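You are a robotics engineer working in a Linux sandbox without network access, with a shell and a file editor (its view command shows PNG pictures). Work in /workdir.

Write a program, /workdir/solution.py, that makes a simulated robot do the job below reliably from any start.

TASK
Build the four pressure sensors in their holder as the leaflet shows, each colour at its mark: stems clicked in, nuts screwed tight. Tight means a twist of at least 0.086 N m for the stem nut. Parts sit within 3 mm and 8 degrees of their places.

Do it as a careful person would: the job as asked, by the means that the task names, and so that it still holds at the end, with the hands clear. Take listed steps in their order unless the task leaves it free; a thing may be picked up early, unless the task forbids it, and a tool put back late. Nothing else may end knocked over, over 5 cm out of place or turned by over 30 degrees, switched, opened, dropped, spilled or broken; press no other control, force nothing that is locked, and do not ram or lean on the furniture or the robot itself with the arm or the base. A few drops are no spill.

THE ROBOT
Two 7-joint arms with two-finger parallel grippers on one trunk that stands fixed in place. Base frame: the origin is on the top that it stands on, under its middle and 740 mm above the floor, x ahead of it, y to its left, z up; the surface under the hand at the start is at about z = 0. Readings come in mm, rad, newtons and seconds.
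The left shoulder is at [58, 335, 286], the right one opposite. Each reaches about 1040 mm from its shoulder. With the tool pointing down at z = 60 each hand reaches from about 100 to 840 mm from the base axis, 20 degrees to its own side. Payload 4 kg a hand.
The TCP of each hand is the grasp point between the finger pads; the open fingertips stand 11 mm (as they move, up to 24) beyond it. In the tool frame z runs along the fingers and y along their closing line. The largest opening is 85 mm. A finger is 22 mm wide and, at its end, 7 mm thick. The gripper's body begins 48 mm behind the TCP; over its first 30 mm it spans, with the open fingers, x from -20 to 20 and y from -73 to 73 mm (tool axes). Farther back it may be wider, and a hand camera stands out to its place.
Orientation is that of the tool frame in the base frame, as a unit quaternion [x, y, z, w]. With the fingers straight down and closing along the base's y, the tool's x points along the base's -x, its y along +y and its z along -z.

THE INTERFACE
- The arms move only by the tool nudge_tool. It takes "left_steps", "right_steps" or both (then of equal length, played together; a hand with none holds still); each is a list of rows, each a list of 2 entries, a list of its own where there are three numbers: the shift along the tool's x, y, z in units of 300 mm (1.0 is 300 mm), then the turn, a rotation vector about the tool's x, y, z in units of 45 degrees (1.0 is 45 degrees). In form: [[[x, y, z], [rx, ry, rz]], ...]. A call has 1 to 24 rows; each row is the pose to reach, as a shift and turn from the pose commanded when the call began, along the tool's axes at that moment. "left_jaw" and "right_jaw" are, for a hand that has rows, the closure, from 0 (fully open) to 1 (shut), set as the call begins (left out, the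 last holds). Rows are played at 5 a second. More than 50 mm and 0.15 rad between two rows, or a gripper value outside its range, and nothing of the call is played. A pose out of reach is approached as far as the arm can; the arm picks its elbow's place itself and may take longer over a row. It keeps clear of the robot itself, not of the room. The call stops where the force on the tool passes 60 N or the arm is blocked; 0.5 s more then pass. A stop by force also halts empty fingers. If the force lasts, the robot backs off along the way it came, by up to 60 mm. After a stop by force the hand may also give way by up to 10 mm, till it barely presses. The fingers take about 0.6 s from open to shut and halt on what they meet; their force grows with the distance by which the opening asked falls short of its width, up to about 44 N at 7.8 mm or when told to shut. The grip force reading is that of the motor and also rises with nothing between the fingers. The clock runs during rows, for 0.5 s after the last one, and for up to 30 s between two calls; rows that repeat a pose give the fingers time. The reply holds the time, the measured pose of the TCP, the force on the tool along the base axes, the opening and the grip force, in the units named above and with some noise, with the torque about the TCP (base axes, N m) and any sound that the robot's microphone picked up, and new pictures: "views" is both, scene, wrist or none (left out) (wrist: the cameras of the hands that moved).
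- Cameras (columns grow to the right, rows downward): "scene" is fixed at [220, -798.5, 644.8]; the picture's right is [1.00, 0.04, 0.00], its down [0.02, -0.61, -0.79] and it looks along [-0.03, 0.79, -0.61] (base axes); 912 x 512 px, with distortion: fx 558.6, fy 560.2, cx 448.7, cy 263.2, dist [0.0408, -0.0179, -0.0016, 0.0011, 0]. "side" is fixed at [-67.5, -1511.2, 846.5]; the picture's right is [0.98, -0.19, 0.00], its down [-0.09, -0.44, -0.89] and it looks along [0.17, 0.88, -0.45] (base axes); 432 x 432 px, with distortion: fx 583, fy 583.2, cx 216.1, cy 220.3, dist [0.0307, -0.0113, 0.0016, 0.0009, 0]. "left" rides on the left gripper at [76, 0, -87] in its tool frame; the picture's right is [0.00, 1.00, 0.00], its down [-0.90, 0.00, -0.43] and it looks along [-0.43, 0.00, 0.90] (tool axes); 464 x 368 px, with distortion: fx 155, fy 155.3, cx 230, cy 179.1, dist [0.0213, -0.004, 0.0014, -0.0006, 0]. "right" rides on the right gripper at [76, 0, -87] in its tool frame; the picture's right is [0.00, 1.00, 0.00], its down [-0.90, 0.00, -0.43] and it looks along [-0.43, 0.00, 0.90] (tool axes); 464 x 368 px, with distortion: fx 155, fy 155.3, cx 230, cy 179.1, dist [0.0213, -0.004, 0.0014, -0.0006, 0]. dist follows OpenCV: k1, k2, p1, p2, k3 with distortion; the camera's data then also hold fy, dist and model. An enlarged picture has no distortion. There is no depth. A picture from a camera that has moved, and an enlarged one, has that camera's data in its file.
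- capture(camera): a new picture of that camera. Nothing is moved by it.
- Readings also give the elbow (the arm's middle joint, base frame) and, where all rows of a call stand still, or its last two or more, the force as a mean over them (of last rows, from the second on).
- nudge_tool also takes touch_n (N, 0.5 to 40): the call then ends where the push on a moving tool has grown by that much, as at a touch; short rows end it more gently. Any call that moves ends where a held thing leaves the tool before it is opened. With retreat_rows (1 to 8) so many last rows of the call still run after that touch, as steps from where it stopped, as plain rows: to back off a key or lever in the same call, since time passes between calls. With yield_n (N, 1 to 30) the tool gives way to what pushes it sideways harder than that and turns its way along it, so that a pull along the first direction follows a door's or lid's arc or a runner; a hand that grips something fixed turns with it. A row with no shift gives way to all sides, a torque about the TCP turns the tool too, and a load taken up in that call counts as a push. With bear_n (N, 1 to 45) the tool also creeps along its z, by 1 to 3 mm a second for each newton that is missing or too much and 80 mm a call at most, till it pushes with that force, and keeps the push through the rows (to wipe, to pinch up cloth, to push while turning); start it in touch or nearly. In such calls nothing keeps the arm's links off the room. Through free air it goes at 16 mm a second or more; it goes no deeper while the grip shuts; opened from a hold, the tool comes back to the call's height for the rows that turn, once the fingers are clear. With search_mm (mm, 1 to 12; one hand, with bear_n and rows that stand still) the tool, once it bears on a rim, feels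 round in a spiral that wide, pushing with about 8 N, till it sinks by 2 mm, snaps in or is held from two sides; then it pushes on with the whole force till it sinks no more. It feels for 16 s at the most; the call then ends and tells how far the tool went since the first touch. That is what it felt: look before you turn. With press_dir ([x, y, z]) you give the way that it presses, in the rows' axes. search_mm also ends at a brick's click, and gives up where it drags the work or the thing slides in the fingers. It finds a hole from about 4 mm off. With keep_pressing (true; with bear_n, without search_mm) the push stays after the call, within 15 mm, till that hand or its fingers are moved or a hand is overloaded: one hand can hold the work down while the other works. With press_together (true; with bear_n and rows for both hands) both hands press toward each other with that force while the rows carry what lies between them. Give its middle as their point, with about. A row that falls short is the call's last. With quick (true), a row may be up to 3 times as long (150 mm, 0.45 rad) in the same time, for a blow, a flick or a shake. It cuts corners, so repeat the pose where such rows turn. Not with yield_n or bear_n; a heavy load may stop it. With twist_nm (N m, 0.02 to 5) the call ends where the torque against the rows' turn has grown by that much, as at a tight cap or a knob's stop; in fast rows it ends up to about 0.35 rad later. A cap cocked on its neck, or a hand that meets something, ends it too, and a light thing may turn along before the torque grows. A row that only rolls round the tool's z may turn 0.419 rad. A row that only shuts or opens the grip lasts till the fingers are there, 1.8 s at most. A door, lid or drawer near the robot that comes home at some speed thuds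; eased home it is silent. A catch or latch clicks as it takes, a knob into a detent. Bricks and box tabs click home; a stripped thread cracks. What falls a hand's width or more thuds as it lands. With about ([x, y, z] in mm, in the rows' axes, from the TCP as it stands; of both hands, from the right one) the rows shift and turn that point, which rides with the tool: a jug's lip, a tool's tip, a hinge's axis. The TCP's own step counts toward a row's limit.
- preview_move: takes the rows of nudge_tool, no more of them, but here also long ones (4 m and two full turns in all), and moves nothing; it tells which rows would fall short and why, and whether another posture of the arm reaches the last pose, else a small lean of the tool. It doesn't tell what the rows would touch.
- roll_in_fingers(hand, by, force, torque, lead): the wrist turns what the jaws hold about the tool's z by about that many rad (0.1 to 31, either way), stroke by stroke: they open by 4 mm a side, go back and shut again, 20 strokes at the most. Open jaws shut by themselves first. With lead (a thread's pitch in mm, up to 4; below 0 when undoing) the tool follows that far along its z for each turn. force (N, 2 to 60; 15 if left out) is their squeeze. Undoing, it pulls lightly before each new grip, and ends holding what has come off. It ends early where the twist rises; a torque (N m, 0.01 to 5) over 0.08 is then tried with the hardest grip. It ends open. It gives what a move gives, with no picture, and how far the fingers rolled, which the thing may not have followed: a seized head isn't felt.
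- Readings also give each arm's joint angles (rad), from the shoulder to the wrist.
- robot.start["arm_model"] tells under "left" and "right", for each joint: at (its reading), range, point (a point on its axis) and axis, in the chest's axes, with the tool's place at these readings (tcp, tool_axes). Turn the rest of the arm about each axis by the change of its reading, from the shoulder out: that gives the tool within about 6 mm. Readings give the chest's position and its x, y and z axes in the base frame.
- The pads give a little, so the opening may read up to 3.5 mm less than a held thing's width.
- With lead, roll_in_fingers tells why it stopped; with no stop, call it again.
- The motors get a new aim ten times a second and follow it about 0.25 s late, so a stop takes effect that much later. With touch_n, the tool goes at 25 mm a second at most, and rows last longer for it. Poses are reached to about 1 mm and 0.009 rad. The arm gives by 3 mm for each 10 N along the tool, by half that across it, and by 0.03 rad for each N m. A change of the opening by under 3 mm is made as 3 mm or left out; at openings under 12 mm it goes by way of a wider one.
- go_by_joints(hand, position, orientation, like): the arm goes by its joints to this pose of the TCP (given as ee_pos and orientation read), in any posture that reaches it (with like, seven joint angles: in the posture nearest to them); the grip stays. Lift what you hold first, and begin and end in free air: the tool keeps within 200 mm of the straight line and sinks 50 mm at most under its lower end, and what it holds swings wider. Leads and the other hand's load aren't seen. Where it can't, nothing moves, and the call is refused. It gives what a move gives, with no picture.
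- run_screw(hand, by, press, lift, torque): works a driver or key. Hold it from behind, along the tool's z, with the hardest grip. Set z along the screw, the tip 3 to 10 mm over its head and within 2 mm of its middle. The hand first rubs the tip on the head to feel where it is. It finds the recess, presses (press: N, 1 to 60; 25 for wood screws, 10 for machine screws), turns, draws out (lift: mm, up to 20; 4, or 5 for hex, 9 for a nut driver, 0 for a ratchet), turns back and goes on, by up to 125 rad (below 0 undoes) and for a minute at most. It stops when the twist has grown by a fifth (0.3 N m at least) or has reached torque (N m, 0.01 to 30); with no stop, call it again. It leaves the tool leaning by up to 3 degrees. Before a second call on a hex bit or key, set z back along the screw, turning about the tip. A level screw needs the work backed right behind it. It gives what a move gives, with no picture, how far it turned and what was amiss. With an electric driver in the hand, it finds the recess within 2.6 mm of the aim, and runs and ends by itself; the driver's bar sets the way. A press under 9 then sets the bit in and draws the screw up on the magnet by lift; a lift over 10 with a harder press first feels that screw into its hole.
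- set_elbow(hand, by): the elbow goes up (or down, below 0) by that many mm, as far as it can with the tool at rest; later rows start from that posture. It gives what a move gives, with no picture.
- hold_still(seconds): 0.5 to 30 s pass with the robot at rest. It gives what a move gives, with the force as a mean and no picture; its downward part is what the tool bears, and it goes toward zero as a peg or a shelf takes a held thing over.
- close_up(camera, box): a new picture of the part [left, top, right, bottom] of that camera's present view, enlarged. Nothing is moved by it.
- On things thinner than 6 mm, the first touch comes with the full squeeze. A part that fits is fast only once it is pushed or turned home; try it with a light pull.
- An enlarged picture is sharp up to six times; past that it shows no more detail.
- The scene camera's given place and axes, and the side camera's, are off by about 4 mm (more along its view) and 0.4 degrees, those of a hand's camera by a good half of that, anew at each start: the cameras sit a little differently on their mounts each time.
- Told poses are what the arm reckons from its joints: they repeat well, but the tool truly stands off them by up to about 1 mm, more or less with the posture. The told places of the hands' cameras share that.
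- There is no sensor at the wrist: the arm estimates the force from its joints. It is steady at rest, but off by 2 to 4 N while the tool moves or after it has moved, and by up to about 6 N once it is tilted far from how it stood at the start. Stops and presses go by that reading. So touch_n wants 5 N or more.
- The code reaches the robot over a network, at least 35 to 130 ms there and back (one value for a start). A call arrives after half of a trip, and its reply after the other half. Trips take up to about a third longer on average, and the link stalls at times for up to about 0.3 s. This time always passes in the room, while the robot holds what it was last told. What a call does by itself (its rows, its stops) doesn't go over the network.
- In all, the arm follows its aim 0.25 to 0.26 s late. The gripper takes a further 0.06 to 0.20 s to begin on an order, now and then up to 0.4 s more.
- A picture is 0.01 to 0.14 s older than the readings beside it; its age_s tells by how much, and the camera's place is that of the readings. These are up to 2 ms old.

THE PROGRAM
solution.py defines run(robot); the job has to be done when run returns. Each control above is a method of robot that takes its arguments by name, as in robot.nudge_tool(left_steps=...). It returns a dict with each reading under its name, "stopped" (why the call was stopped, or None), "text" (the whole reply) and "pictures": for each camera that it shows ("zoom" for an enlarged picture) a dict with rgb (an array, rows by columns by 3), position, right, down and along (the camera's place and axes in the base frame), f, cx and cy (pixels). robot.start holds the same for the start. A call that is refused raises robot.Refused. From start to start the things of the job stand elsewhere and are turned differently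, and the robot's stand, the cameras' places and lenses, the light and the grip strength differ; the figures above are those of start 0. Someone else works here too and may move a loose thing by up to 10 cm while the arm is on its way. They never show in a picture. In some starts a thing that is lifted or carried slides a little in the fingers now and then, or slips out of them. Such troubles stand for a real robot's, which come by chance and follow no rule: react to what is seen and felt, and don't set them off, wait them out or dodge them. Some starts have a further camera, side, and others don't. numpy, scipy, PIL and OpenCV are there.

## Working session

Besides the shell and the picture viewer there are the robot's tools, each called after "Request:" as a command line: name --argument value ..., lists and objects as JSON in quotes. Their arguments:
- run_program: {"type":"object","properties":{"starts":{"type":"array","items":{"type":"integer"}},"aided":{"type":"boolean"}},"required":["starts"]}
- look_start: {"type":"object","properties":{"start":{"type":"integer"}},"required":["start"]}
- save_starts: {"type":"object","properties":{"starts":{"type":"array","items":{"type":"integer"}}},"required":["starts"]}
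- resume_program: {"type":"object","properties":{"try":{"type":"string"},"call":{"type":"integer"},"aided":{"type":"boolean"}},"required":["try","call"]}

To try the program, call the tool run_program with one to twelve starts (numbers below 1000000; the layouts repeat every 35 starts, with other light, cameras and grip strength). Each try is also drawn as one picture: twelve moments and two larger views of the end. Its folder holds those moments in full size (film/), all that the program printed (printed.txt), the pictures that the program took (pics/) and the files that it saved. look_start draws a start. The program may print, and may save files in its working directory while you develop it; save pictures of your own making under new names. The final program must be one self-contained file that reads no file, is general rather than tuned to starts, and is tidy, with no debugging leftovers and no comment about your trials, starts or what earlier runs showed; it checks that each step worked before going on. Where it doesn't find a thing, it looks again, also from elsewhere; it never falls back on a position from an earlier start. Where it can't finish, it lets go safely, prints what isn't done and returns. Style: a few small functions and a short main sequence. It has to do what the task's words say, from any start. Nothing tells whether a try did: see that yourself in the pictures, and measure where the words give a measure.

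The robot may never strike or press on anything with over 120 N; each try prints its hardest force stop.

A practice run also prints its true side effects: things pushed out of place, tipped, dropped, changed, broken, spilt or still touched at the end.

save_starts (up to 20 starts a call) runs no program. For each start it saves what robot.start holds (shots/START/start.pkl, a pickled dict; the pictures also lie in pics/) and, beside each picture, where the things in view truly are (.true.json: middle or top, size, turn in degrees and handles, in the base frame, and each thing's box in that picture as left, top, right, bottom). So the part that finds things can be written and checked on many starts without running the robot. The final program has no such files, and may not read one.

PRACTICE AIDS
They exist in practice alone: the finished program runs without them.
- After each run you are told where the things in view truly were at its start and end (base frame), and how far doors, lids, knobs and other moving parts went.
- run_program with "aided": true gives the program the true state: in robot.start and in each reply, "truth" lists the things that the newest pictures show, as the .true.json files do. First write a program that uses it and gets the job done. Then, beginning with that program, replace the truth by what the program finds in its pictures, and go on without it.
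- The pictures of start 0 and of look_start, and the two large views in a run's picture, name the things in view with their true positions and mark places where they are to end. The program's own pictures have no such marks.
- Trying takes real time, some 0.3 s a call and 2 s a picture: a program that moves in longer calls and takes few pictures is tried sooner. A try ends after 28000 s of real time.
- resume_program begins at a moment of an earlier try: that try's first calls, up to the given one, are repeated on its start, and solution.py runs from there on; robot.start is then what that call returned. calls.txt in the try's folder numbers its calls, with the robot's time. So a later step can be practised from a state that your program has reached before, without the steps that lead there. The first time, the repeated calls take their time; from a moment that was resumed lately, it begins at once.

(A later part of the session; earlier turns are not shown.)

```bash
cd /workdir && cat src/e_robot.py
```

```text
# ---------------------------------------------------------------- the robot

DOWN = frame(np.diag([-1, 1, -1]))
ROWS = 24
TOUCH = 6                   # N
SPREAD = 11                 # by how much the fingers open to let go
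HIGH, CLOSE = 350, 120      # heights of the TCP for a survey and for a close look


class Trouble(Exception):
    """A step did not work."""


class NoWay(Trouble):
    """A step can't be begun as things stand."""


class Arm:
    def __init__(self, cell, side):
        start = cell.robot.start
        self.cell, self.side = cell, side
        self.links = Linkage(start["arm_model"][side], frame(np.transpose(start["chest axes"]), start["chest position"]))
        self.lens = View(cell.robot.capture(camera=side)["pictures"][side])
        self.lens.pose = inv(self.pose) @ self.lens.pose
        self.correction, self.aim = frame(), self.pose
        self.parking = frame(turn(UP, np.pi), self.links.shoulder + [470, 0, 80]) @ DOWN
        lean = turn(Y, self.links.postures(self.parking)[1])
        self.parked = [Thing(HAND, self.parking), Thing(UPPER_ARM, frame(lean, self.links.shoulder))]
        self.part = self.hold = self.width = None   # the part in the fingers, its pose in the tool frame, its width
        self.shunned = []                           # poses that have not worked

    @property
    def pose(self):
        readings = self.cell.readings
        return frame(Rot.from_quat(readings[f"{self.side}_orientation"]).as_matrix(), readings[f"{self.side}_ee_pos"])

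    @property
    def opening(self):
        return self.cell.readings[f"{self.side}_opening"]

    @property
    def squeeze(self):
        return self.cell.readings[f"{self.side}_grip_force"]

    def call(self, control, aim=None, **arguments):
        """Uses a control that moves the arm; gives why it stopped early, if it did."""
        try:
            self.cell.readings = reply = getattr(self.cell.robot, control)(**arguments)
        except self.cell.robot.Refused as refusal:
            raise Trouble(refusal) from None
        if self.cell.current and "snap" in reply["text"].partition("heard")[2]:
            self.cell.current.clicked = True
        stopped = reply["stopped"] or ""
        if aim is None or stopped or "out of reach" in reply["text"]:
            aim = self.pose
        self.aim = between(aim, self.pose, min(0.2 + gap_between(self.aim, aim) / 200, 1))
        if self.part:
            self.part.pose = self.pose @ self.hold
            if self.opening < self.width - 8 or "left the" in stopped:
                self.release()
                raise Trouble("it slipped out of the fingers")
            if abs(self.opening - self.width) > 4:
                self.width = self.opening
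                raise Trouble("it has turned in the fingers")
        return stopped

    def steps(self, poses):
        """Poses as the controls take them, with the turns counted on past half a turn."""
        rows = inv(self.aim) @ poses
        turns = Rot.from_matrix(rows[:, :3, :3]).as_rotvec()
        for last, this in zip(turns, turns[1:]):
            this -= 2 * np.pi * unit(this) * (norm(this - last) > np.pi)
        return {f"{self.side}_steps": np.stack([rows[:, :3, 3] / 300, turns / (45 * DEG)], 1).tolist()}

    def follow(self, poses, **options):
        for first in range(0, len(poses), ROWS):
            rows = poses[first:first + ROWS]
            stopped = self.call("nudge_tool", rows[-1], **self.steps(rows), **options)
            if stopped or strides(self.aim, rows[-1], 35) > 0.14:
                return stopped or "out of reach"

    def move(self, *poses):
        """Goes straight from pose to pose and comes to rest."""
        stopped = self.follow(np.vstack([line(*leg, 45) for leg in pairwise([self.aim, *poses, *poses[-1:] * 2])]))
        if stopped:
            raise Trouble(f"the {self.side} arm fell short ({stopped})")

    def lower(self, pose, force=TOUCH):
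        """Goes gently towards the pose until the hand meets that force; gives how far it is left above it."""
        for _ in range(2 if force == TOUCH else 1):     # a light touch may be no more than noise
            if not self.follow([*line(self.aim, pose, 1.9), pose], touch_n=force):
                break
        return self.pose[2, 3] - pose[2, 3]

    def feel_in(self):
        """Feels round on the rim that the held part has met, until the part sinks in."""
        self.call("nudge_tool", **self.steps([self.aim] * 2), bear_n=10, search_mm=4, press_dir=(-self.aim[2, :3]).tolist())

    def grip(self, opening):
        self.follow([self.aim] * 3, **{f"{self.side}_jaw": float(np.clip(1 - opening / 85, 0, 1))})

    def release(self):
        self.part = None
        self.grip(self.opening + SPREAD)

    def put_down(self):
        self.lower(raised(self.aim, -self.aim[2, 3]))
        self.release()

    def close_up(self, box):
        picture = self.cell.robot.close_up(camera=self.side, box=[int(edge) for edge in box])["pictures"]["zoom"]
        return View(picture, self.correction, [Thing(gripper(round(self.opening))[0], self.pose)])

    def picture(self, points, border):
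        """A close-up of the points and of that much round them."""
        pixels = self.lens.pixels(local(self.pose, points)[:, None] + border * np.array([X, -X, Y, -Y])).reshape(-1, 2)
        size = np.array(self.lens.rgb.shape[1::-1])
        half = size / 2 * np.clip((np.ptp(pixels, axis=0) / size).max(), 1 / 6, 1)
        middle = np.clip((pixels.min(0) + pixels.max(0)) / 2, half, size - half)
        return self.close_up([*(middle - half), *(middle + half)])

    def clearance(self, poses, opening, things, load=None, berth=0):
        """The least room, up to 20 mm, between the things and the arm in any of the poses."""
        balls = gripper(round(opening))[1]
        if load:
            filling = grid(*[span(axis.min(), axis.max(), 8) for axis in load.shape.corners.T])
            balls = np.vstack([balls, np.c_[carried(self.hold, filling), np.zeros(len(filling))]])
        poses = poses.reshape(-1, 4, 4)
        spine = self.links.spine(poses)
        centres = np.vstack([*carried(poses, balls[:, :3]), spine])
        radii, room = np.r_[np.tile(balls[:, 3], len(poses)), np.full(len(spine), 55)], 20
        for thing in *things, *[link for arm in self.cell.arms if arm is not self for link in arm.parked]:
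            near = np.flatnonzero(centres[:, 2] - radii < thing.middle[2] + thing.shape.radius + 20 + room)
            near = near[norm(centres[near] - thing.middle, axis=1) - radii[near] < thing.shape.radius + room]
            if len(near):
                room = min(room, (thing.distance(centres[near]) - 1.15 * radii[near]).min() - (berth or thing.shape.berth))
        return room

    def crowding(self, poses, opening, things):
        """A penalty for poses that come close to things; room underneath counts little."""
        if self.clearance(poses, opening, things) < 0.6 or self.clearance(raised(poses, 60), opening, []) < -5:
            return np.inf
        return max(8 / self.clearance(raised(poses, 6), opening, things) - 1, 0)

    def effort(self, poses):
        """What speaks against each pose, things apart; infinite if the arm can't take it."""
        strain = self.links.strain(self.links.postures(poses))
        tilt, slant = np.arccos(np.clip(-poses[..., 2, 2], -1, 1)), abs(poses[..., 2, 1])
        cost = 3 * strain ** 2 + 1.5 * tilt ** 2 + 3 * slant + self.cell.outside(self.links.wrists(poses)) / 150
        for pose in self.shunned:
            cost = cost + 3 * np.exp(-(gap_between(poses, pose) / 60) ** 2 - (angle_between(poses, pose) / 0.5) ** 2)
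        return np.where((strain < 1) & (tilt < 68 * DEG) & (poses[..., 2, :] @ [103, 0, -74, 1] > 15), cost, np.inf)

    def posture_at(self, pose):
        """The posture at a pose near the present one, with the roll counted on from the joint's reading."""
        posture, roll = self.links.postures(pose), self.links.roll_sign * self.cell.readings[f"{self.side}_joint angles"][-1]
        posture[-1] = roll + wrap(posture[-1] - roll)
        return posture

    def way_to(self, poses):
        return abs(self.links.postures(poses) - self.posture_at(self.pose)) @ [0.3, 0.3, 0.3, 0.1, 0.1, 0.1]

    def crossing(self, first, last, straight):
        """The rows between two poses on which the joints turn evenly, with the TCP on an arc or kept straight."""
        ends, count = np.array([self.posture_at(first), self.links.postures(last)]), 20
        for _ in range(2):
            shares = np.linspace(0, 1, count + 1)[:, None]
            poses, kept = self.links.forward(ends[0] + shares * (ends[1] - ends[0]))[1], slice(0 if straight else 2, 3)
            poses[:, kept, 3] = first[kept, 3] + shares * (last - first)[kept, 3]
            count = int(count * strides(poses[1:], poses[:-1], 42).max()) + 1
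        return poses

    def routes(self, goal):
        """Ways up, across and down to the goal that are clear of all things, the lowest first."""
        things = self.cell.others(self.part)
        for height in sorted({max(height, min(self.aim[2, 3], goal[2, 3])) for height in (70, 110, 150, 220, 300, 380)}):
            first, last = [raised(pose, max(height - pose[2, 3], 0)) for pose in (self.aim, goal)]
            for straight, bearable in (True, 0.3), (False, 1.2), (True, 1.2):
                across = self.crossing(first, last, straight)
                strain = self.links.strain(self.links.postures(across))
                swept = np.vstack([line(*leg, 8 if leg[0][2, 3] < 105 else 25) for leg in pairwise([first, *across])])
                if (strain.max() < max(bearable, min(strain[[0, -1]].max() + 0.1, 1.2), strain[0] * bearable)
                        and self.clearance(swept, self.opening, things, self.part, 8) > 0):
                    yield np.array([*line(self.aim, first), *across[1:-1], last, *line(last, goal)])
                    break

    def can_follow(self, poses):
        with suppress(self.cell.robot.Refused):
            return "fall short" not in self.cell.robot.preview_move(**self.steps(poses))["text"]

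    def raise_elbow(self):
        if norm(self.links.forward(self.links.postures(self.pose))[0] - self.cell.readings[f"{self.side}_elbow"]) > 50:
            self.call("set_elbow", hand=self.side, by=300)

    def travel(self, goal, *later):
        """Goes to the goal, if there is a way to it and on through the later poses."""
        for route in islice(self.routes(goal), 3):
            samples = route[np.unique(np.linspace(0, len(route) - 1, ROWS - len(later)).round().astype(int))]
            if self.can_follow([*samples, *later]):
                self.move(*route)
                self.raise_elbow()
                return True
        return False

    def go_home(self):
        """Goes by its joints into the parking posture, which has the elbow on top."""
        self.call("go_by_joints", hand=self.side, position=self.parking[:3, 3].tolist(),
                  orientation=Rot.from_matrix(self.parking[:3, :3]).as_quat().tolist(),
                  like=np.insert(self.links.postures(self.parking), 2, 0).tolist())

    def rise(self):
        self.follow(line(self.aim, raised(self.aim, HIGH - self.aim[2, 3])))

    def park(self):
        if gap_between(self.pose, self.parking) > 15 and not self.travel(self.parking):
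            self.rise()
            self.go_home()


class Cell:
    """The robot and what is known of the things round it."""

    def __init__(self, robot):
        self.robot, self.readings = robot, robot.start
        self.arms = [Arm(self, side) for side in ("left", "right")]
        self.holder, self.leaflet, self.bar, self.carton = map(Thing, (HOLDER, LEAFLET, BAR, CARTON))
        self.marks, self.parts = [], []
        self.current = None                         # the part that is being built in
        self.decoys = []                            # poses at which a part was thought to be, but was not
        self.swings = cycle((1, -1, 0.5, -0.5))     # turns of the camera for each further survey

    def others(self, *apart):
        things = [*FIXTURES, self.holder, self.leaflet, self.bar, self.carton, *self.marks, *self.parts]
        return [thing for thing in things if thing.pose is not None and thing not in apart]

    def doubt(self, part):
        self.decoys.append(part.pose)
        part.pose = None

    def outside(self, points):
        """How far the points lie outside the area that the known things span."""
        hull = ConvexHull(np.vstack([thing.corners[:, :2] for thing in self.others() if thing.shape is not TABLE]))
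        return (points[..., :2] @ hull.equations[:, :2].T + hull.equations[:, 2]).max(-1).clip(0)

    def best(self, options, costs, penalty):
        """Each option is a series of tool poses. Gives the least total cost, with its arm's and its option's index."""
        efforts = [arm.effort(options).max(1) + arm.way_to(options[:, 0]) + (np.inf if other.part else 0)
                   for arm, other in permutations(self.arms)]
        return cheapest(np.add(costs, efforts), lambda side, index: penalty(self.arms[side], index))

    def go_to_best(self, options, costs, penalty, limit=np.inf):
        """Takes an arm to the start of the best option that it can get to; gives the arm and the option's index."""
        penalty = lru_cache(None)(penalty)
        for attempt in range(12):
            total, (side, index) = self.best(options, costs, penalty)
            if total >= limit:
                break
            self.arms[1 - side].park()
            if attempt == 4:
                self.arms[side].park()
            if self.arms[side].travel(*options[index]):
                return self.arms[side], index
            self.arms[side].shunned.append(options[index, 0])
        raise NoWay("no hand can get there")
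```

```bash
cd /workdir && cat src/f_job.py
```

```text
# ---------------------------------------------------------------- looking

TILES = [(left, top, left + 132, top + 105) for left in (108, 224) for top in (0, 89)]


def viewpoints(target, height):
    """Tool poses at that height in which the camera has the target straight ahead, clear of the fingers."""
    leans = np.vstack([turn(X, span(-30, 30, 15) * DEG), turn(Y, np.array([-30, -15, 15, 30]) * DEG)])
    poses = shifted((spins(ROUND)[:, None] @ DOWN @ frame(leans)).reshape(-1, 4, 4), target) @ frame(origin=-76 * X)
    return shifted(poses, poses[:, :3, 2] * ((height - poses[:, 2, 3]) / poses[:, 2, 2])[:, None])


def prepare(cell):
    """Finds how the hands' cameras sit, and takes the hands out of each other's way."""
    for arm in cell.arms:
        arm.move(raised(arm.aim, HIGH - arm.aim[2, 3]))
        views = [arm.picture(carried(arm.pose, face), 9) for face, _ in pad_faces(arm.opening).prints]
        arm.correction = calibrate(views, arm.pose, arm.opening)
        with suppress(Trouble):
            arm.go_home()


def scan(cell, spot, facing):
    """A wide picture of the table round a spot, and four enlarged ones."""
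    options = viewpoints(spot * [1, 1, 0], HIGH)[:, None]
    arm, _ = cell.go_to_best(options, options[:, 0, :3, 0] @ facing,
                             lambda arm, index: arm.crowding(options[index], arm.opening, cell.others()))
    return arm.close_up((0, 0, *arm.lens.rgb.shape[1::-1])), [arm.close_up(box) for box in TILES]


def meet_holder(cell):
    """Finds the holder and lists the parts that its marks ask for."""
    for spot in grid([380, 600], [-50, 250, -350], [0]):
        tiles = scan(cell, spot, X)[1]
        cell.holder.pose = find_holder(tiles)
        if cell.holder.pose is not None:
            break
    else:
        raise Trouble("the holder is not to be seen")
    for colour, x in zip(find_marks(tiles, cell.holder), POCKETS):
        cell.marks.append(Thing(MARK, cell.holder.pose @ frame(origin=(x, MARK_ROW, 7.3)), colour))
        cell.parts.append(Part(SENSOR, None, colour, f"{colour} sensor", cell.holder,
                               frame(turn(UP, 90 * DEG), (x, 0, SENSOR.seat))))
    for shape, sensor in list(product((STEM, GROMMET, NUT), cell.parts)):
        cell.parts.append(Part(shape, None, "dark" if shape is GROMMET else sensor.colour, f"{sensor.name}'s {shape.name}",
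                               sensor, raised(frame(), shape.seat - SENSOR.seat), cell.parts[-len(POCKETS)]))


def survey(cell, spots, facing, least):
    """Looks over the spots for all things whose places are not known."""
    wide, tiles = zip(*[scan(cell, spot, facing) for spot in spots])
    tiles = sum(tiles, [])
    if cell.leaflet.pose is None:
        cell.leaflet.pose = find_leaflet(wide, cell.holder)
    for thing, views in (cell.bar, tiles), (cell.carton, wide):
        if thing.pose is None:
            thing.pose = find_wooden(views, thing.shape, cell.others())
    corners = carried(cell.holder.pose, oblong(1200, 720, 0, y=-50))[:, :2]
    for part in sorted(cell.parts, key=lambda part: -part.shape.radius):
        if part.pose is None:
            score, pose = find_part(tiles, part, cell.others(), cell.decoys, np.c_[corners.min(0), corners.max(0)])
            part.pose = pose if score > least else None


def survey_table(cell, swing=0.0):
    spots = np.array([(x, y, 0) for x in (-310, 10, 330) for y in (-170, 50)])
    survey(cell, carried(cell.holder.pose, spots), turn(UP, swing) @ cell.holder.pose[:3, 1], 0.35)


def look_closely(cell, thing):
    """Two close views of a thing's place, from points some way apart."""
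    spot, others = np.minimum(thing.middle, [np.inf, np.inf, 25]), cell.others(thing)
    options = viewpoints(spot, CLOSE)[:, None] @ frame(origin=[-38 * Y, 38 * Y])
    around = spot + ring(thing.shape.radius, 0, 6)

    def penalty(arm, index):
        eyes = (options[index] @ arm.lens.pose)[:, :3, 3]
        return arm.crowding(options[index], arm.opening, others) + 4 * np.mean([hidden(eye, around, others) for eye in eyes])

    _, across, along = abs(thing.pose[:3, 2] @ options[:, 0, :3, :3]).T
    arm, index = cell.go_to_best(options, across + 4 * (1 - along) * (thing.shape is SENSOR), penalty)
    first = arm.picture(spot[None], 65)
    arm.move(options[index, 1])
    return [first, arm.picture(spot[None], 65)]


def measure_holder(cell):
    track(look_closely(cell, cell.marks[0]) + look_closely(cell, cell.marks[-1]), cell.holder, cell.others(cell.holder))


def inspect(cell, part, last=False):
    """Measures a part and its neighbours from close by; tells whether it is there."""
    views, spot, others = look_closely(cell, part), part.middle * [1, 1, 0], cell.others(part)
    for other in cell.bar, *cell.parts:
        if other in others and other.distance(spot[None])[0] < 55:
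            track(views, other, cell.others(other))
    score, pose = find_part(views, part, others, cell.decoys, spot[:2, None] + [-50, 50])
    if score < max(0.45, (part.shape is GROMMET) * 0.65 - 0.04 * part.attempts):
        cell.doubt(part)
        return False
    part.pose = settle(views, part.at(pose), others)
    return last or part.shape is not SENSOR or abs(facing(views, part)) > 0.3 or inspect(cell, part, True)


def locate(cell, part):
    """Finds a loose part: where it was last seen, else round there, else anywhere on the table."""
    if part.pose is not None:
        spot = part.middle
        if inspect(cell, part):
            return
        survey(cell, [spot], cell.holder.pose[:3, 1], 0.5)
    if part.pose is None or not inspect(cell, part):
        survey_table(cell, next(cell.swings))
        if part.pose is None or not inspect(cell, part):
            for twin in cell.parts:     # it may have fallen into a seat, so those are to be felt next
                if part.lifted and part.after and (twin.shape, twin.colour) == (part.shape, part.colour):
                    twin.placed = True
            raise NoWay("it is not to be seen")


# ---------------------------------------------------------------- picking and placing

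ATTEMPTS = 14
APPROACH = 38               # height over a grip from which the hand takes its last look
PUSH = 30                   # how far a part is pushed at a time
NUDGES = [(0, 0), (0, 0), (1.7, 0), (-1.7, 0), (3.4, 0), (-3.4, 0), (0, 1.5), (0, -1.5)]


def transfers(cell, part, pose, goals, extras=0):
    """The grips on a part at that pose, their widths, and what each costs if the part is to go to one of the goals."""
    tools, widths, drawbacks = grasps(part.shape, 15 if part.attempts < 2 else 7.5)
    picks, others = pose @ spins(part.shape.sides)[:, None] @ tools, cell.others(part)
    tips = picks[..., 2, 3] + fingertip(widths) * picks[..., 2, 2] - 11 * abs(picks[..., 2, 0])
    spin, kind = np.nonzero((picks[..., 2, 2] < -0.37) & (abs(picks[..., 2, 1]) < 0.25) & (tips > 0))
    kinds, rank = np.unique(kind, return_inverse=True)
    picks, places = picks[spin, kind], goals @ tools[kinds, None]
    ends = {arm: extras + arm.effort(places) for arm in cell.arms}

    @lru_cache(None)
    def end_penalty(arm, k):
        total, _ = cheapest(ends[arm][k], lambda goal: arm.crowding(places[k, goal], widths[kinds[k]] + SPREAD, others))
        return total - ends[arm][k].min()

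    def penalty(arm, index):
        crowding = 2 * arm.crowding(picks[index], widths[kind[index]] + 4, others)
        return crowding if np.isinf(crowding) else crowding + end_penalty(arm, rank[index])

    costs = drawbacks[kind] + [ends[arm].min(1)[rank] for arm in cell.arms]
    return tools[kind], widths[kind], (np.stack([raised(picks, APPROACH), picks], 1), costs, penalty)


def destinations(cell, part):
    """First the poses in which a part is seated; then poses on a free spot, with the cost of seating it from each."""
    seats = part.goal @ spins(2 if part.shape is SENSOR else ROUND)
    yield True, seats, 0
    spots = grid(span(100, 700, 20), span(-400, 400, 20), [0])
    crowding = sum(np.exp((45 + 7 * thing.shape.berth - thing.distance(spots + 5 * UP)) / (10 + 3 * thing.shape.berth))
                   for thing in cell.others(part) if thing.shape is not TABLE)
    effort = sum(arm.effort(frame(arm.parking[:3, :3], spots + 25 * UP)).clip(0, 3) for arm in cell.arms)
    spot = spots[np.argmin(2 * crowding + effort + norm(spots - part.middle, axis=1) / 300 + cell.outside(spots) / 2)]
    spares = np.vstack([shifted(spins(12) @ rest, spot) for rest in part.shape.rests])
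    onward = np.minimum([cell.best(*transfers(cell, part, spare, seats)[2])[0] for spare in spares], 20)
    spares = np.vstack(spares[:, None] @ spins(2))
    yield False, spares, onward.repeat(2) + 3 * (1 - spares[:, 2, 2])
    yield False, raised(spares, 12), 0


def reach_for(cell, part):
    """Takes a hand over the part, for the grip that best suits both ends of its way; gives arm, grip and width."""
    for seated, goals, extras in destinations(cell, part):
        grips, widths, (options, costs, penalty) = transfers(cell, part, part.pose, goals, extras)
        with suppress(NoWay):
            arm, index = cell.go_to_best(options, costs, penalty, limit=9 + 5 * part.attempts if seated else np.inf)
            part.pose = options[index, 1] @ inv(grips[index])   # of its like poses, the one that this grip refers to
            room = arm.clearance(raised(options[index, 1], 6), widths[index] + 4, cell.others(part))
            arm.grip(widths[index] + np.clip(room + 2, 4, 12))
            return arm, grips[index], widths[index]
    raise NoWay("no hand can get at it")


def tips_down(headings):
    """Upright and tilted tool poses that have the lowest edge of the fingertips at the origin's height."""
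    hands = (spins(headings)[:, None] @ DOWN @ frame(turn(Y, span(-60, 60, 15) * DEG))).reshape(-1, 4, 4)
    return shifted(hands, 11 * abs(hands[:, 2, :1]) * UP) @ frame(origin=-fingertip(10) * UP)


def swivel(cell, part):
    """Turns a lying stem that no grip reaches, by pinching it askew."""
    pinches = shifted(tips_down(ROUND), part.middle - 4 * UP)
    skews = np.arcsin(abs(pinches[:, :3, 1] @ part.pose[:3, 2]).clip(0, 0.9))
    gapes, costs = 16 + 28 * np.tan(skews), np.where(abs(skews - 35 * DEG) < 20 * DEG, 0, np.inf)
    arm, index = cell.go_to_best(np.stack([raised(pinches, APPROACH), pinches], 1), costs,
                                 lambda arm, index: arm.crowding(pinches[index], gapes[index], cell.others(part)))
    arm.grip(gapes[index])
    if arm.lower(pinches[index]) < 3:
        arm.grip(9)
        arm.release()


def pushes(part, others):
    """Ways for the fingertips to push a part along the table: start and end points, and what each costs."""
    corners, others = part.corners, [other for other in others if other.shape is not TABLE]
    for axes in spins(12):
        way, points = axes[:3, 0], local(axes, corners)
        first, *rooms = [min(other.distance(corners + gone * way).min() for other in others) for gone in span(0, PUSH, 6)]
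        if min(rooms) > np.clip(first - 0.5, -3, 2):
            cost = norm(part.middle + PUSH * way - 400 * X) / 10 - min(rooms[-1], 25) / 5
            for height, aside in product(np.arange(points[:, 2].min() + 3, points[:, 2].max() - 2, 3), (0, 0.3, -0.3)):
                along, across, _ = points[points[:, 2] > height + 2].T
                touch = axes[:3, :3] @ [along.min(), across.min() + (0.5 + aside) * np.ptp(across), height]
                yield touch - 20 * way, touch + (PUSH - 8) * way, cost + height / 5 + 8 * abs(aside)


def shove(cell, part):
    """Pushes a part that no grip reaches towards more room, with the fingers shut."""
    others = cell.others(part)
    ways = [(frame(origin=[start + APPROACH * UP, *np.linspace(start, end, 4)]) @ hand, cost)
            for (start, end, cost), hand in product(pushes(part, others), tips_down(12))]
    if ways:
        options, costs = map(np.array, zip(*ways))
        arm, index = cell.go_to_best(options, costs, lambda arm, index: arm.crowding(options[index], 0, others))
        arm.grip(0)
        if arm.lower(options[index, 1]) < 2:
            arm.lower(options[index, -1], 2 * TOUCH)
        arm.shunned.append(options[index, 1])
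        part.pose = shifted(part.pose, 0.7 * (arm.pose - options[index, 1])[:3, 3] * [1, 1, 0])


def pick(cell, part):
    arm, grip, width = reach_for(cell, part)
    if track([arm.picture(part.corners, 10)], part, cell.others(part)) < 0.25:
        raise Trouble("it is no longer there")
    tool = part.pose @ grip
    arm.move(shifted(tool, APPROACH * (UP - tool[2, 1] * tool[:3, 1])))
    if arm.lower(tool) < 2.5:
        if cell.readings["stopped"]:
            arm.move(raised(arm.aim, 1))
        arm.grip(width - (2.3 if part.shape is GROMMET else 9))
        if arm.squeeze < 0.9:
            cell.decoys.append(part.pose)
        elif -3.5 < arm.opening - width < 2.8:
            arm.part, arm.hold, arm.width = part, shifted(inv(grip), local(arm.pose, tool[:3, 3]) * [1, 0, 1]), width
            part.lifted = True
            return arm
        arm.grip(max(width, arm.opening) + 5)
    arm.shunned.append(tool)
    raise Trouble("the fingers did not get hold of it")


def carry(cell, arm, may_seat=True):
    """Takes the held part over its seat, or else over a free spot; gives the pose to lower it to, and which it is."""
    part, others = arm.part, cell.others(arm.part)
    for seated, goals, extras in islice(destinations(cell, part), not may_seat, None):
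        places = goals @ inv(arm.hold)
        options = np.stack([raised(places, 20 + seated * (part.shape.mouth - part.shape.seat)), places], 1)
        with suppress(NoWay):
            _, index = cell.go_to_best(options, extras,
                                       lambda arm, index: arm.crowding(raised(places[index], 4), arm.opening + SPREAD, others))
            return goals[index], seated
    raise Trouble("there is no way to put it down")


def insert(cell, arm, goal, nudge):
    """Looks at the held part's seat and lowers it in, a little aside by the nudge; lets go if it goes in."""
    part, depth = arm.part, arm.part.shape.mouth - arm.part.shape.seat
    seat = inv(part.base.pose) @ goal
    if part.base is not cell.holder:
        track([arm.picture(part.base.corners, 8)], part.base, cell.others(part.base))
    across = unit(arm.pose[:3, 1] * [1, 1, 0])
    tool = shifted(part.base.pose @ seat @ inv(arm.hold), nudge[0] * np.cross(across, UP) + nudge[1] * across)
    if angle_between(tool, arm.aim) > 4 * DEG:
        return
    arm.move(raised(tool, depth + 5))
    entered = tool[2, 3] + max(0.55 * depth, depth - 10)
    arm.lower(raised(tool, -3))
    if part.shape in (SENSOR, STEM) and arm.pose[2, 3] > entered:
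        arm.lower(raised(tool, -3), 2 * TOUCH)
        if arm.pose[2, 3] > entered:
            arm.feel_in()
    if arm.pose[2, 3] < entered:
        arm.release()
        part.pose, part.placed = part.goal, True
    else:
        arm.move(raised(arm.aim, 20))


def fetch(cell, part):
    locate(cell, part)
    try:
        arm = pick(cell, part)
    except NoWay:
        if part.attempts:
            swivel(cell, part) if part.shape is STEM and part.attempts % 2 else shove(cell, part)
        raise
    try:
        for nudge in NUDGES:
            goal, seated = carry(cell, arm)
            insert(cell, arm, goal, nudge) if seated else arm.put_down()
            if not arm.part:
                return
        raise Trouble("it does not go in")
    finally:
        if arm.part:
            with suppress(Trouble):
                carry(cell, arm, may_seat=False)
            arm.put_down()


# ---------------------------------------------------------------- pressing and screwing

TORQUE = 0.14               # N m, well over the 0.086 asked for
PITCH = 1.0


def stand_over(cell, part, tips, opening, sweep=0.0):
    """Takes a hand upright over a placed part, with room to roll; gives it and its pose with the tips at that height."""
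    sensor = part if part.shape is SENSOR else part.base
    others = [thing for thing in cell.others(sensor) if norm((thing.middle - sensor.middle)[:2]) > 8]
    rolls = frame(turn(UP, np.r_[0, span(-sweep, sweep, 25 * DEG)]))
    poses = raised(spins(ROUND)[:, None] @ DOWN @ rolls, tips + fingertip(opening) - SENSOR.seat)
    lows, lift = sensor.pose @ poses, 85 - tips
    arm, index = cell.go_to_best(np.hstack([raised(lows[:, :1], lift), lows]), 0,
                                 lambda arm, index: arm.crowding(lows[index], opening, others))
    arm.grip(opening)
    views = [arm.picture(sensor.corners, 8)]
    if track(views, sensor, cell.others(sensor)) < 0.25 or part is sensor and not labelled(views, sensor, others):
        sensor.placed = sensor.done
        raise Trouble("the sensor is not to be seen in its place")
    arm.move(raised(sensor.pose @ poses[index, 0], 12 if part is sensor else lift - 8))
    return arm, sensor.pose @ poses[index, 0]


def press(cell, part):
    """Feels with the fingertips that the part's top is as low as it should be, and presses it home if need be."""
    opening, forces = {SENSOR: (0, [12]), STEM: (0, [24, 40]), GROMMET: (13.5, [15, 30]), NUT: (10.5, [])}[part.shape]
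    arm, tool = stand_over(cell, part, part.shape.seat + part.shape.height, opening)
    give = 0.8 * UP + 0.15 * unit((tool[:3, 3] - arm.links.shoulder) * [1, 1, 0])     # of the arm, for each newton
    arm.lower(raised(tool, -5))
    for force in forces:
        if arm.pose[2, 3] - tool[2, 3] > (-2.5 if part.shape is STEM and not part.clicked else 2):
            arm.lower(shifted(tool, -force * give), force)
    excess = arm.pose[2, 3] - tool[2, 3]
    arm.move(raised(arm.aim, 25))
    if abs(excess) > 2.5:
        part.placed = part.shape is STEM and part.clicked
        raise Trouble(f"its top is {excess:.0f} mm off its height")
    part.pose = part.pose if part.shape is SENSOR else part.goal
    if part.shape is STEM and not part.clicked and part.attempts < ATTEMPTS - 1:
        raise Trouble("it has not clicked")


def screw(cell, part):
    """Turns the nut down its thread until it has taken the torque twice running."""
    arm, tool = stand_over(cell, part, NUT.seat + 11, 25, 50 * DEG)
    if arm.lower(tool) > 3:
        raise Trouble("the fingers did not get round it")
    arm.grip(12.5)
    if arm.squeeze < 5:
        part.placed = False
        raise Trouble("it is not on its stem")
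    tight = 0
    for _ in range(12):
        stopped = arm.call("roll_in_fingers", hand=arm.side, by=2 * np.pi, lead=PITCH, torque=TORQUE)
        tight = (tight + 1) * ("torque asked" in stopped)
        if tight == 2:
            return
        arm.move(frame(arm.aim[:3, :3], tool[:3, 3]))
    raise Trouble("it does not get tight")


# ---------------------------------------------------------------- the job

def build_in(cell, part):
    """One attempt at a part; one that is only put down or pushed for a better grip stays to be done."""
    cell.current = part
    if not part.placed:
        fetch(cell, part)
    if part.placed:
        if part.shape is NUT:
            screw(cell, part)
        press(cell, part)
        part.done = True


def build_step(cell, parts):
    """Keeps at each part until it is in; one that can't be found or reached waits for the others."""
    for part in parts * ATTEMPTS:
        while not part.done and part.attempts < ATTEMPTS and (part.after is None or part.after.done):
            try:
                build_in(cell, part)
            except Trouble as trouble:
                print(f"{part.name}: {trouble}")
                if isinstance(trouble, NoWay):
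                    break
            finally:
                part.attempts += 1


def stand_down(cell):
    """Puts down whatever is still held, and takes the hands clear."""
    for arm in sorted(cell.arms, key=lambda arm: not arm.part):
        with suppress(Trouble):
            if arm.part:
                arm.put_down()
            arm.park()


def run(robot):
    cell = Cell(robot)
    try:
        prepare(cell)
        meet_holder(cell)
        survey_table(cell)
        measure_holder(cell)
        for shape in SENSOR, STEM, GROMMET, NUT:
            build_step(cell, [part for part in cell.parts if part.shape is shape])
    except Trouble as trouble:
        print(f"stopped: {trouble}")
    stand_down(cell)
    undone = [part.name for part in cell.parts if not part.done] if cell.parts else ["everything"]
    print("not done:", ", ".join(undone) or "nothing")
```

```bash
cd /workdir && cat dev/wrap.py; echo ------; cat dev/fast.py; echo ------; cat dev/chaos.py; echo ------; cat mk ev lg tb; echo -----; cat rl.py; echo ----; cat fake.py; echo ----; cat ed.py; echo; cat insp.py; ls runs | tail -30; nproc; free -g
```

```text
# ================================================================ DEV WRAPPER
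import pickle as _pk, time as _tm, os as _os, traceback as _tb
np.set_printoptions(precision=1, suppress=True, linewidth=200)
_S = dict(n=0, depth=0, truth=[], cell=None, t=0.0, fn=[], tt={})
_NAMES = {'sensor': 'wheel sensor', 'stem': 'sensor stem', 'grommet': 'rubber grommet', 'nut': 'stem nut'}
_SH = {x.name: x for x in (SENSOR, STEM, NUT, GROMMET, HOLDER, BAR, CARTON, LEAFLET, MARK, TABLE, TRUNK, COLUMN)}
def _p(*a): print('%4d %6.1f ' % (_S['n'], _S['t']) + '  ' * _S['depth'] + ' '.join(map(str, a)), flush=True, file=_S['f'])
def _err(th):
    if th.pose is None: return 'None'
    s = '%s ax%s' % (th.middle, np.array2string(th.pose[:3, 0 if th.shape.sides <= 2 else 2], precision=2))
    c = [t for t in _S['truth'] if t['name'] == _NAMES.get(th.shape.name)]
    if c: s += ' ERR%s' % min((th.middle - t['centre'] for t in c), key=norm)
    return s
def _r(v):
    if isinstance(v, Thing): return (getattr(v, 'name', '') or v.shape.name)
    if isinstance(v, Arm): return v.side
    if isinstance(v, (float, np.floating)): return '%.2f' % v
    if isinstance(v, np.ndarray): return str(v[:3, 3]) if v.shape == (4, 4) else '<>' if v.size > 4 else str(v)
    if isinstance(v, tuple): return ','.join(map(_r, v))
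    if isinstance(v, (int, str, bool, np.bool_, np.integer)): return str(v)
    return ''
def _dump(cell): return [(t.shape.name, None if t.pose is None else t.pose.copy(), t.colour, getattr(t, 'name', '')) for t in cell.others()]
class _Robot:
    def __init__(s, r): s.r, s.start, s.Refused = r, r.start, r.Refused; s.log = open('log.pkl', 'wb')
    def __getattr__(s, name):
        def f(**k):
            _S['n'] += 1
            try: r = getattr(s.r, name)(**k)
            except s.r.Refused as e: _p('REFUSED', name, e); raise
            _S['t'] = r.get('time_s', _S['t']); c = _S['cell']
            if r.get('truth') and r.get('pictures'): _S['truth'] = r['truth']
            h = k.get('hand') or k.get('camera') or ('left' if 'left_steps' in k else 'right')
            if name == 'close_up':
                a = c.arms[h == 'right'] if h in ('left', 'right') else c.arms[0]
                _pk.dump(dict(n=_S['n'], fn=list(_S['fn']), hand=h, pic={x: y for x, y in r['pictures']['zoom'].items() if x != 'rgb'}, corr=a.correction, tool=a.pose, opening=a.opening, things=_dump(c), truth=r.get('truth'), held=a.part and a.part.name), s.log); s.log.flush()
            elif name == 'preview_move':
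                if 'fall short' in r['text']: _p('. preview', r['text'][:260].replace('\n', ' '))
            elif name != 'capture':
                o = {x: round(y, 2) if isinstance(y, float) else y for x, y in k.items() if not x.endswith('steps') and x not in ('hand', 'press_dir')}
                extra = [l[:230] for l in r['text'].split('\n') if l.strip() and name != 'set_elbow' and not l.startswith(('time_s', 'left_', 'right_', 'chest', 'truth', 'left joints', 'right joints', 'stops so far'))]
                _p('.', name[:5], h[0], len(k.get(h + '_steps', [])), o or '', np.array(r[h + '_ee_pos']), 'F', np.array(r[h + '_contact_force']), 'Tz %.2f o%.1f g%.0f' % (r[h + '_torque'][2], r[h + '_opening'], r[h + '_grip_force']), ' | '.join(extra))
            return r
        return f
def _trace(name):
    g = globals()[name]
    def f(*a, **k):
        th = next((x for x in a if isinstance(x, Thing)), None); quiet = name in ('track', 'track_held', 'find_part', 'settle')
        if name == 'build_in':
            c = a[0]; _pk.dump(dict(things=[(x.pose) for x in (c.holder, c.leaflet, c.bar, c.carton)], marks=[(m.pose, m.colour) for m in c.marks], corr=[x.correction for x in c.arms],
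                parts=[{x: (y.name if isinstance(y, Shape) else ('#', (c.parts + [c.holder]).index(y)) if isinstance(y, Thing) else y) for x, y in vars(p).items()} for p in c.parts]), open('state_%d.pkl' % _S['n'], 'wb'))
        if not quiet: _p('>', name, _r(th))
        _S['depth'] += 1; _S['fn'].append(name + ':' + _r(th)); t0 = _tm.process_time()
        try: out = g(*a, **k)
        except Trouble as e:
            if not hasattr(e, 'seen'): _p('TROUBLE', e); e.seen = 1; _S['troubles'] = _S.get('troubles', 0) + 1
            if _S['troubles'] > globals().get('_MAXT', 12) and name == 'build_in': raise SystemError('dev stop')
            raise
        finally: _S['depth'] -= 1; _S['fn'].pop(); dt = _tm.process_time() - t0; _S['tt'][name] = _S['tt'].get(name, 0) + dt
        if name == 'track_held': _p('  prior', _err(th))
        if name in ('track_held', 'settle'): th = th.at(out)
        if name == 'find_part': th = th.at(out[1])
        if quiet or out is not None: _p('<', name, _r(th), _r(out), _err(th) if th and quiet else '', 'cpu%.1f' % dt if dt > 1 else '')
        if name in ('reach_for', 'carry', 'stand_over'):
            arm = next((x for x in a if isinstance(x, Arm)), None) or out[0]; _p('  tilt %.0f' % (np.arccos(-arm.pose[2, 2].clip(-1, 1)) / DEG), 'q', np.array2string(np.array(arm.cell.readings[arm.side + '_joint angles']), precision=2))
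        return out
    globals()[name] = f
for _n in 'prepare meet_holder survey inspect reach_for pick carry put_down insert stand_over press screw build_in track shove swivel find_part settle'.split() + globals().get('_MORE', []):
    if _n in globals(): _trace(_n)
_run, _init = run, Cell.__init__
def _cinit(s, r): _S['cell'] = s; _init(s, r)
Cell.__init__ = _cinit
def run(robot):
    global prepare, meet_holder, survey_table, measure_holder
    _S['f'] = open('log.txt', 'w')
    if robot.start['time_s'] > 1:
        st = _pk.load(open(open('/workdir/tmp/resume.txt').read().strip(), 'rb')); keep = survey_table
        def prepare(c):
            for x, p in zip((c.holder, c.leaflet, c.bar, c.carton), st['things']): x.pose = p
            c.marks += [Thing(MARK, *m) for m in st['marks']]
            for a, k in zip(c.arms, st['corr']): a.correction = k
            c.parts += [Part(SENSOR) for _ in st['parts']]
            for p, d in zip(c.parts, st['parts']):
                for x, y in d.items(): setattr(p, x, _SH[y] if x == 'shape' else (c.parts + [c.holder])[y[1]] if isinstance(y, tuple) and y[0] == '#' else y)
        def meet_holder(c): pass
        def measure_holder(c): pass
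        def survey_table(c):
            global survey_table
            survey_table = keep
    t0 = _tm.time()
    try: _run(_Robot(robot))
    except Exception: _p('CRASH', _tb.format_exc()); print('CRASH', _tb.format_exc().strip().split('\n')[-1][:150])
    print('calls %d sim %.0f real %.0f cpu %.0f' % (_S['n'], _S['t'], _tm.time() - t0, _tm.process_time()), {k: round(v) for k, v in _S['tt'].items() if v > 15})
------

def screw(cell, part):
    arm, tool = stand_over(cell, part, NUT.seat + 11, 25, 50 * DEG)
    if arm.lower(tool) > 3: raise Trouble("the fingers did not get round it")
    arm.grip(12.5); ok = arm.squeeze >= 5; arm.grip(25)
    if not ok:
        part.placed = False
        raise Trouble("it is not on its stem")
    part.pose = part.goal
_press = press
def press(cell, part):
    if part.shape is not NUT: _press(cell, part)
_MAXT = 22
------

_MAXT = 70
_rng = np.random.default_rng()
_move, _drops = Arm.move, {}
def _chaos(self, *poses):
    part = self.part
    if part and _S['fn'][-1].startswith('carry') and _drops.get(part.name, 0) < 1 and norm((poses[-1] @ self.hold - part.goal)[:2, 3]) < 5:
        rows = np.vstack([line(*leg, 20) for leg in pairwise([self.aim, *poses])])
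        d = norm(((rows @ self.hold) - part.goal)[:, :2, 3], axis=1); want = _rng.uniform(0, 1) ** 1.3 * 110
        k = max(int(np.argmax(d <= want)) if (d <= want).any() else len(d) - 1, 1)
        if (rows[k] @ self.hold)[2, 3] > 25:
            _drops[part.name] = _drops.get(part.name, 0) + 1
            _move(self, *rows[:k])
            self.part = None; part.pose = self.pose @ self.hold
            _p('CHAOS drop', part.name, 'at', local(part.goal, part.pose[:3, 3]))
            rest = [*rows[k:k + 3 * int(_rng.integers(0, 3)) + 1]]
            if rest[-1][2, 3] < self.aim[2, 3] - 5: rest = [self.aim]
            self.follow(rest + rest[-1:] * 2, **{f"{self.side}_jaw": float(np.clip(1 - (self.opening + 6) / 85, 0, 1))})
            raise Trouble("it slipped out of the fingers")
    _move(self, *poses)
Arm.move = _chaos
------
#!/bin/bash
cd /workdir
if [ "$1" = final ]; then cat src/*.py > solution.py; else cat src/*.py dev/wrap.py "$@" > solution.py; fi
python3 -c "import solution" && wc -l solution.py
#!/bin/bash
# ev run from to [width]: main events
awk -v a=$2 -v b=$3 '$1>=a && $1<=b' runs/$1/log.txt | grep -E "> build_in|CHAOS|TROUBLE|settle|find_part|< carry|> shove|> swivel|Error" | sed -e 's/  */ /g; s/\[ /[/g; s/ cpu.*//; s/ sensor.s//' -e 's/^ *\([0-9]*\) [0-9.]* /\1 /' -e 's/\(find_part [a-z ]*[0-9.]*\),\[[^]]*\]/\1/; s/\(settle [a-z ]*\)\[[^]]*\]/\1/' | awk '/find_part/{if(p)print p; p=$0; next} /settle/{split(p,a," "); sub(/settle/,"seen "a[6]); p=""} {if(p)print p; p=""; print}' | cut -c1-${4:-110}
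#!/bin/bash
# lg run from to
awk -v a=$2 -v b=$3 '$1>=a && $1<=b' runs/$1/log.txt | sed -e 's/stopped in row \([0-9]*\) ([a-z]* hand): the force on the tool changed.*/TOUCH\1/; s/; the commanded.*//; s/  */ /g; s/\[ /[/g' | cut -c1-${4:-150}
#!/bin/bash
# tb run pattern before [after] [max] [width]
grep -m${5:-1} -B$3 -A${4:-0} -E "$2" runs/$1/log.txt | sed -e 's/stopped in row \([0-9]*\) ([a-z]* hand): the force on the tool changed.*/TOUCH\1/; s/; the commanded.*//; s/  */ /g; s/\[ /[/g' -e "s/'//g; s/ sensor's//" | cut -c1-${6:-170}
-----
from lib import *
import glob,os,json
SH={x.name:x for x in (SENSOR,STEM,NUT,GROMMET,HOLDER,BAR,CARTON,LEAFLET,MARK,TABLE,TRUNK,COLUMN)}
def recs(run):
    f=open('runs/%s/log.pkl'%run,'rb'); out={}
    while True:
        try: r=pickle.load(f)
        except EOFError: break
        r['run']=run; out[r['n']]=r
    fs=sorted(glob.glob('runs/%s/pics/*_zoom.png'%run),key=lambda p:int(os.path.basename(p).split('_')[0]))
    for r,p in zip(out.values(),fs): r['file']=p
    return out
def view(r,corr=None):
    rgb=cv2.imdecode(r['png'],1) if 'png' in r else cv2.imread(r['file'])[...,::-1]
    return View(dict(r['pic'],rgb=rgb),r['corr'] if corr is None else corr,[Thing(gripper(round(r['opening']))[0],r['tool'])])
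def things(r): return [Part(SH[s],p,c,n) for s,p,c,n in r['things']]
def named(r,name): return next(t for t in things(r) if (t.name or t.shape.name)==name)
def err(r,t):
    c=[x for x in r['truth'] or [] if x['name']==NAMES.get(t.shape.name)]
    return min((t.middle-x['centre'] for x in c),key=norm) if c else np.full(3,np.nan)
----
# offline stand-in for the robot: ideal kinematics, no pictures
from lib import *
class Fake:
    class Refused(Exception): pass
    def __init__(s,n):
        s.start=pickle.load(open('shots/%d/start.pkl'%n,'rb')); s.r=dict(s.start); s.rows=0; s.cell=None; s.trace=[]
    def capture(s,camera): return s.start
    def preview_move(s,**k): return {'text':'ok'}
    def go_by_joints(s,hand,**k):
        a=s.cell.arms[hand=="right"]; print("  GO_BY_JOINTS from",a.pose[:3,3]); put(a,a.parking); return s.r
    def nudge_tool(s,**k):
        s.r=dict(s.r,text='',stopped=None)
        for i,h in enumerate(('left','right')):
            if h+'_steps' not in k: continue
            st=np.array(k[h+'_steps']); assert len(st)<=24; s.rows+=len(st)
            T=frame(Rot.from_quat(s.r[h+'_orientation']).as_matrix(),s.r[h+'_ee_pos'])
            P=T@frame(Rot.from_rotvec(st[:,1]*45*DEG).as_matrix(),st[:,0]*300); A=np.vstack([T[None],P]); s.trace+=list(P)
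            assert gap_between(A[1:],A[:-1]).max()<50 and angle_between(A[1:],A[:-1]).max()<0.15,(gap_between(A[1:],A[:-1]).max(),angle_between(A[1:],A[:-1]).max())
            L=s.cell.arms[i].links
            s.r[h+'_ee_pos']=list(P[-1,:3,3]); s.r[h+'_orientation']=list(Rot.from_matrix(P[-1,:3,:3]).as_quat()); s.r[h+"_elbow"]=L.forward(L.postures(P[-1]))[0]; s.r[h+'_joint angles']=[0]*6+[L.roll_sign*L.postures(P[-1])[-1]]
            if h+'_jaw' in k: s.r[h+'_opening']=85*(1-k[h+'_jaw'])
        return s.r
def make(n):
    f=Fake(n); c=f.cell=Cell(f); T=scene(n)
    for t in T:
        for x in (c.holder,c.leaflet,c.bar,c.carton):
            if x.shape is t.shape: x.pose=t.pose
    c.marks=[t for t in T if t.shape is MARK]
    for m,x in zip(c.marks,POCKETS): c.parts.append(Part(SENSOR,None,m.colour,m.colour+' sensor',c.holder,frame(turn(UP,90*DEG),(x,0,8))))
    for sh,se in list(product((STEM,GROMMET,NUT),c.parts)): c.parts.append(Part(sh,None,'dark' if sh is GROMMET else se.colour,se.colour+' '+sh.name,se,raised(frame(),sh.seat-8)))
    for p in c.parts:
        t=next((t for t in T if t.shape is p.shape and t.colour==p.colour),None)
        if t: p.pose=t.pose; T.remove(t)
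    for a in c.arms: a.move(raised(a.pose,350-a.pose[2,3])); a.move(*a.crossing(a.aim,a.parking,False),a.parking)
    return c
def from_rec(run,n):
    import rl
    R=rl.recs(run); r=R[min(k for k in R if k>=n)]; c=make(int(run[9:])%35)
    for s,p,col,name in r['things']:
        for x in (c.holder,c.leaflet,c.bar,c.carton):
            if x.shape.name==s: x.pose=p
        for x in c.parts:
            if name and x.name==name.replace("sensor's ",''): x.pose=p
    return c,{p.name:p for p in c.parts}
def put(arm,pose,opening=None):
    r=arm.cell.robot.r; h=arm.side; L=arm.links
    r[h+'_ee_pos']=list(pose[:3,3]); r[h+'_orientation']=list(Rot.from_matrix(pose[:3,:3]).as_quat()); r[h+"_elbow"]=L.forward(L.postures(pose))[0]; r[h+'_joint angles']=[0]*6+[L.roll_sign*L.postures(pose)[-1]]
    if opening is not None: r[h+'_opening']=opening
    arm.cell.readings=r; arm.aim=pose
----
import glob
def sub(old,new,n=1):
    hits=[p for p in glob.glob('/workdir/src/*.py') if old in open(p).read()]
    assert len(hits)==1 and open(hits[0]).read().count(old)==n,(old[:70],hits,[open(h).read().count(old) for h in hits])
    s=open(hits[0]).read(); open(hits[0],'w').write(s.replace(old,new))
def redef(name,new,indent=''):
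    "replace a whole def/class (new='' deletes it)"
    import re
    pat=re.compile(r'^%s(?:def|class) %s[(:].*?(?=^ {0,%d}\S|\Z)'%(indent,name,len(indent)),re.S|re.M)
    hits=[p for p in glob.glob('/workdir/src/*.py') if pat.search(open(p).read())]; assert len(hits)==1,(name,hits)
    s=open(hits[0]).read(); assert len(pat.findall(s))==1,name; m=pat.search(s); tail=m.group(0)[len(m.group(0).rstrip('\n')):]
    open(hits[0],'w').write(s[:m.start()]+(new.strip('\n')+tail if new else '')+s[m.end():])
def meth(name,new): redef(name,new,'    ')

from rl import *
def looks(run):
    "pairs of inspect views: (n, record, views, part, others)"
    R=recs(run); ns=[n for n,r in R.items() if r['fn'] and r['fn'][-1].startswith("inspect")]
    for a,b in zip(ns,ns[1:]):
        if b-a==2:
            r=R[b]; T=things(r); p=next((t for t in T if t.name==r['fn'][-1][8:]),None)
            if p: p.attempts=1; p.lifted=True; yield b,r,[view(R[a]),view(r)],p,[t for t in T if t is not p]
020_start2
020_start22
020_start23
020_start3
020_start4
020_start9
021_start10
021_start18
021_start25
021_start9
022_start13
022_start2
022_start23
022_start24
022_start27
022_start28
022_start33
022_start4
023_start14
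023_start6
023_start7
023_start8
024_start14
024_start6
024_start7
024_start8
025_start14
025_start15
025_start6
025_start8
2
               total        used        free      shared  buff/cache   available
Mem:               3           0           3           0           0           3
Swap:              0           0           0
```

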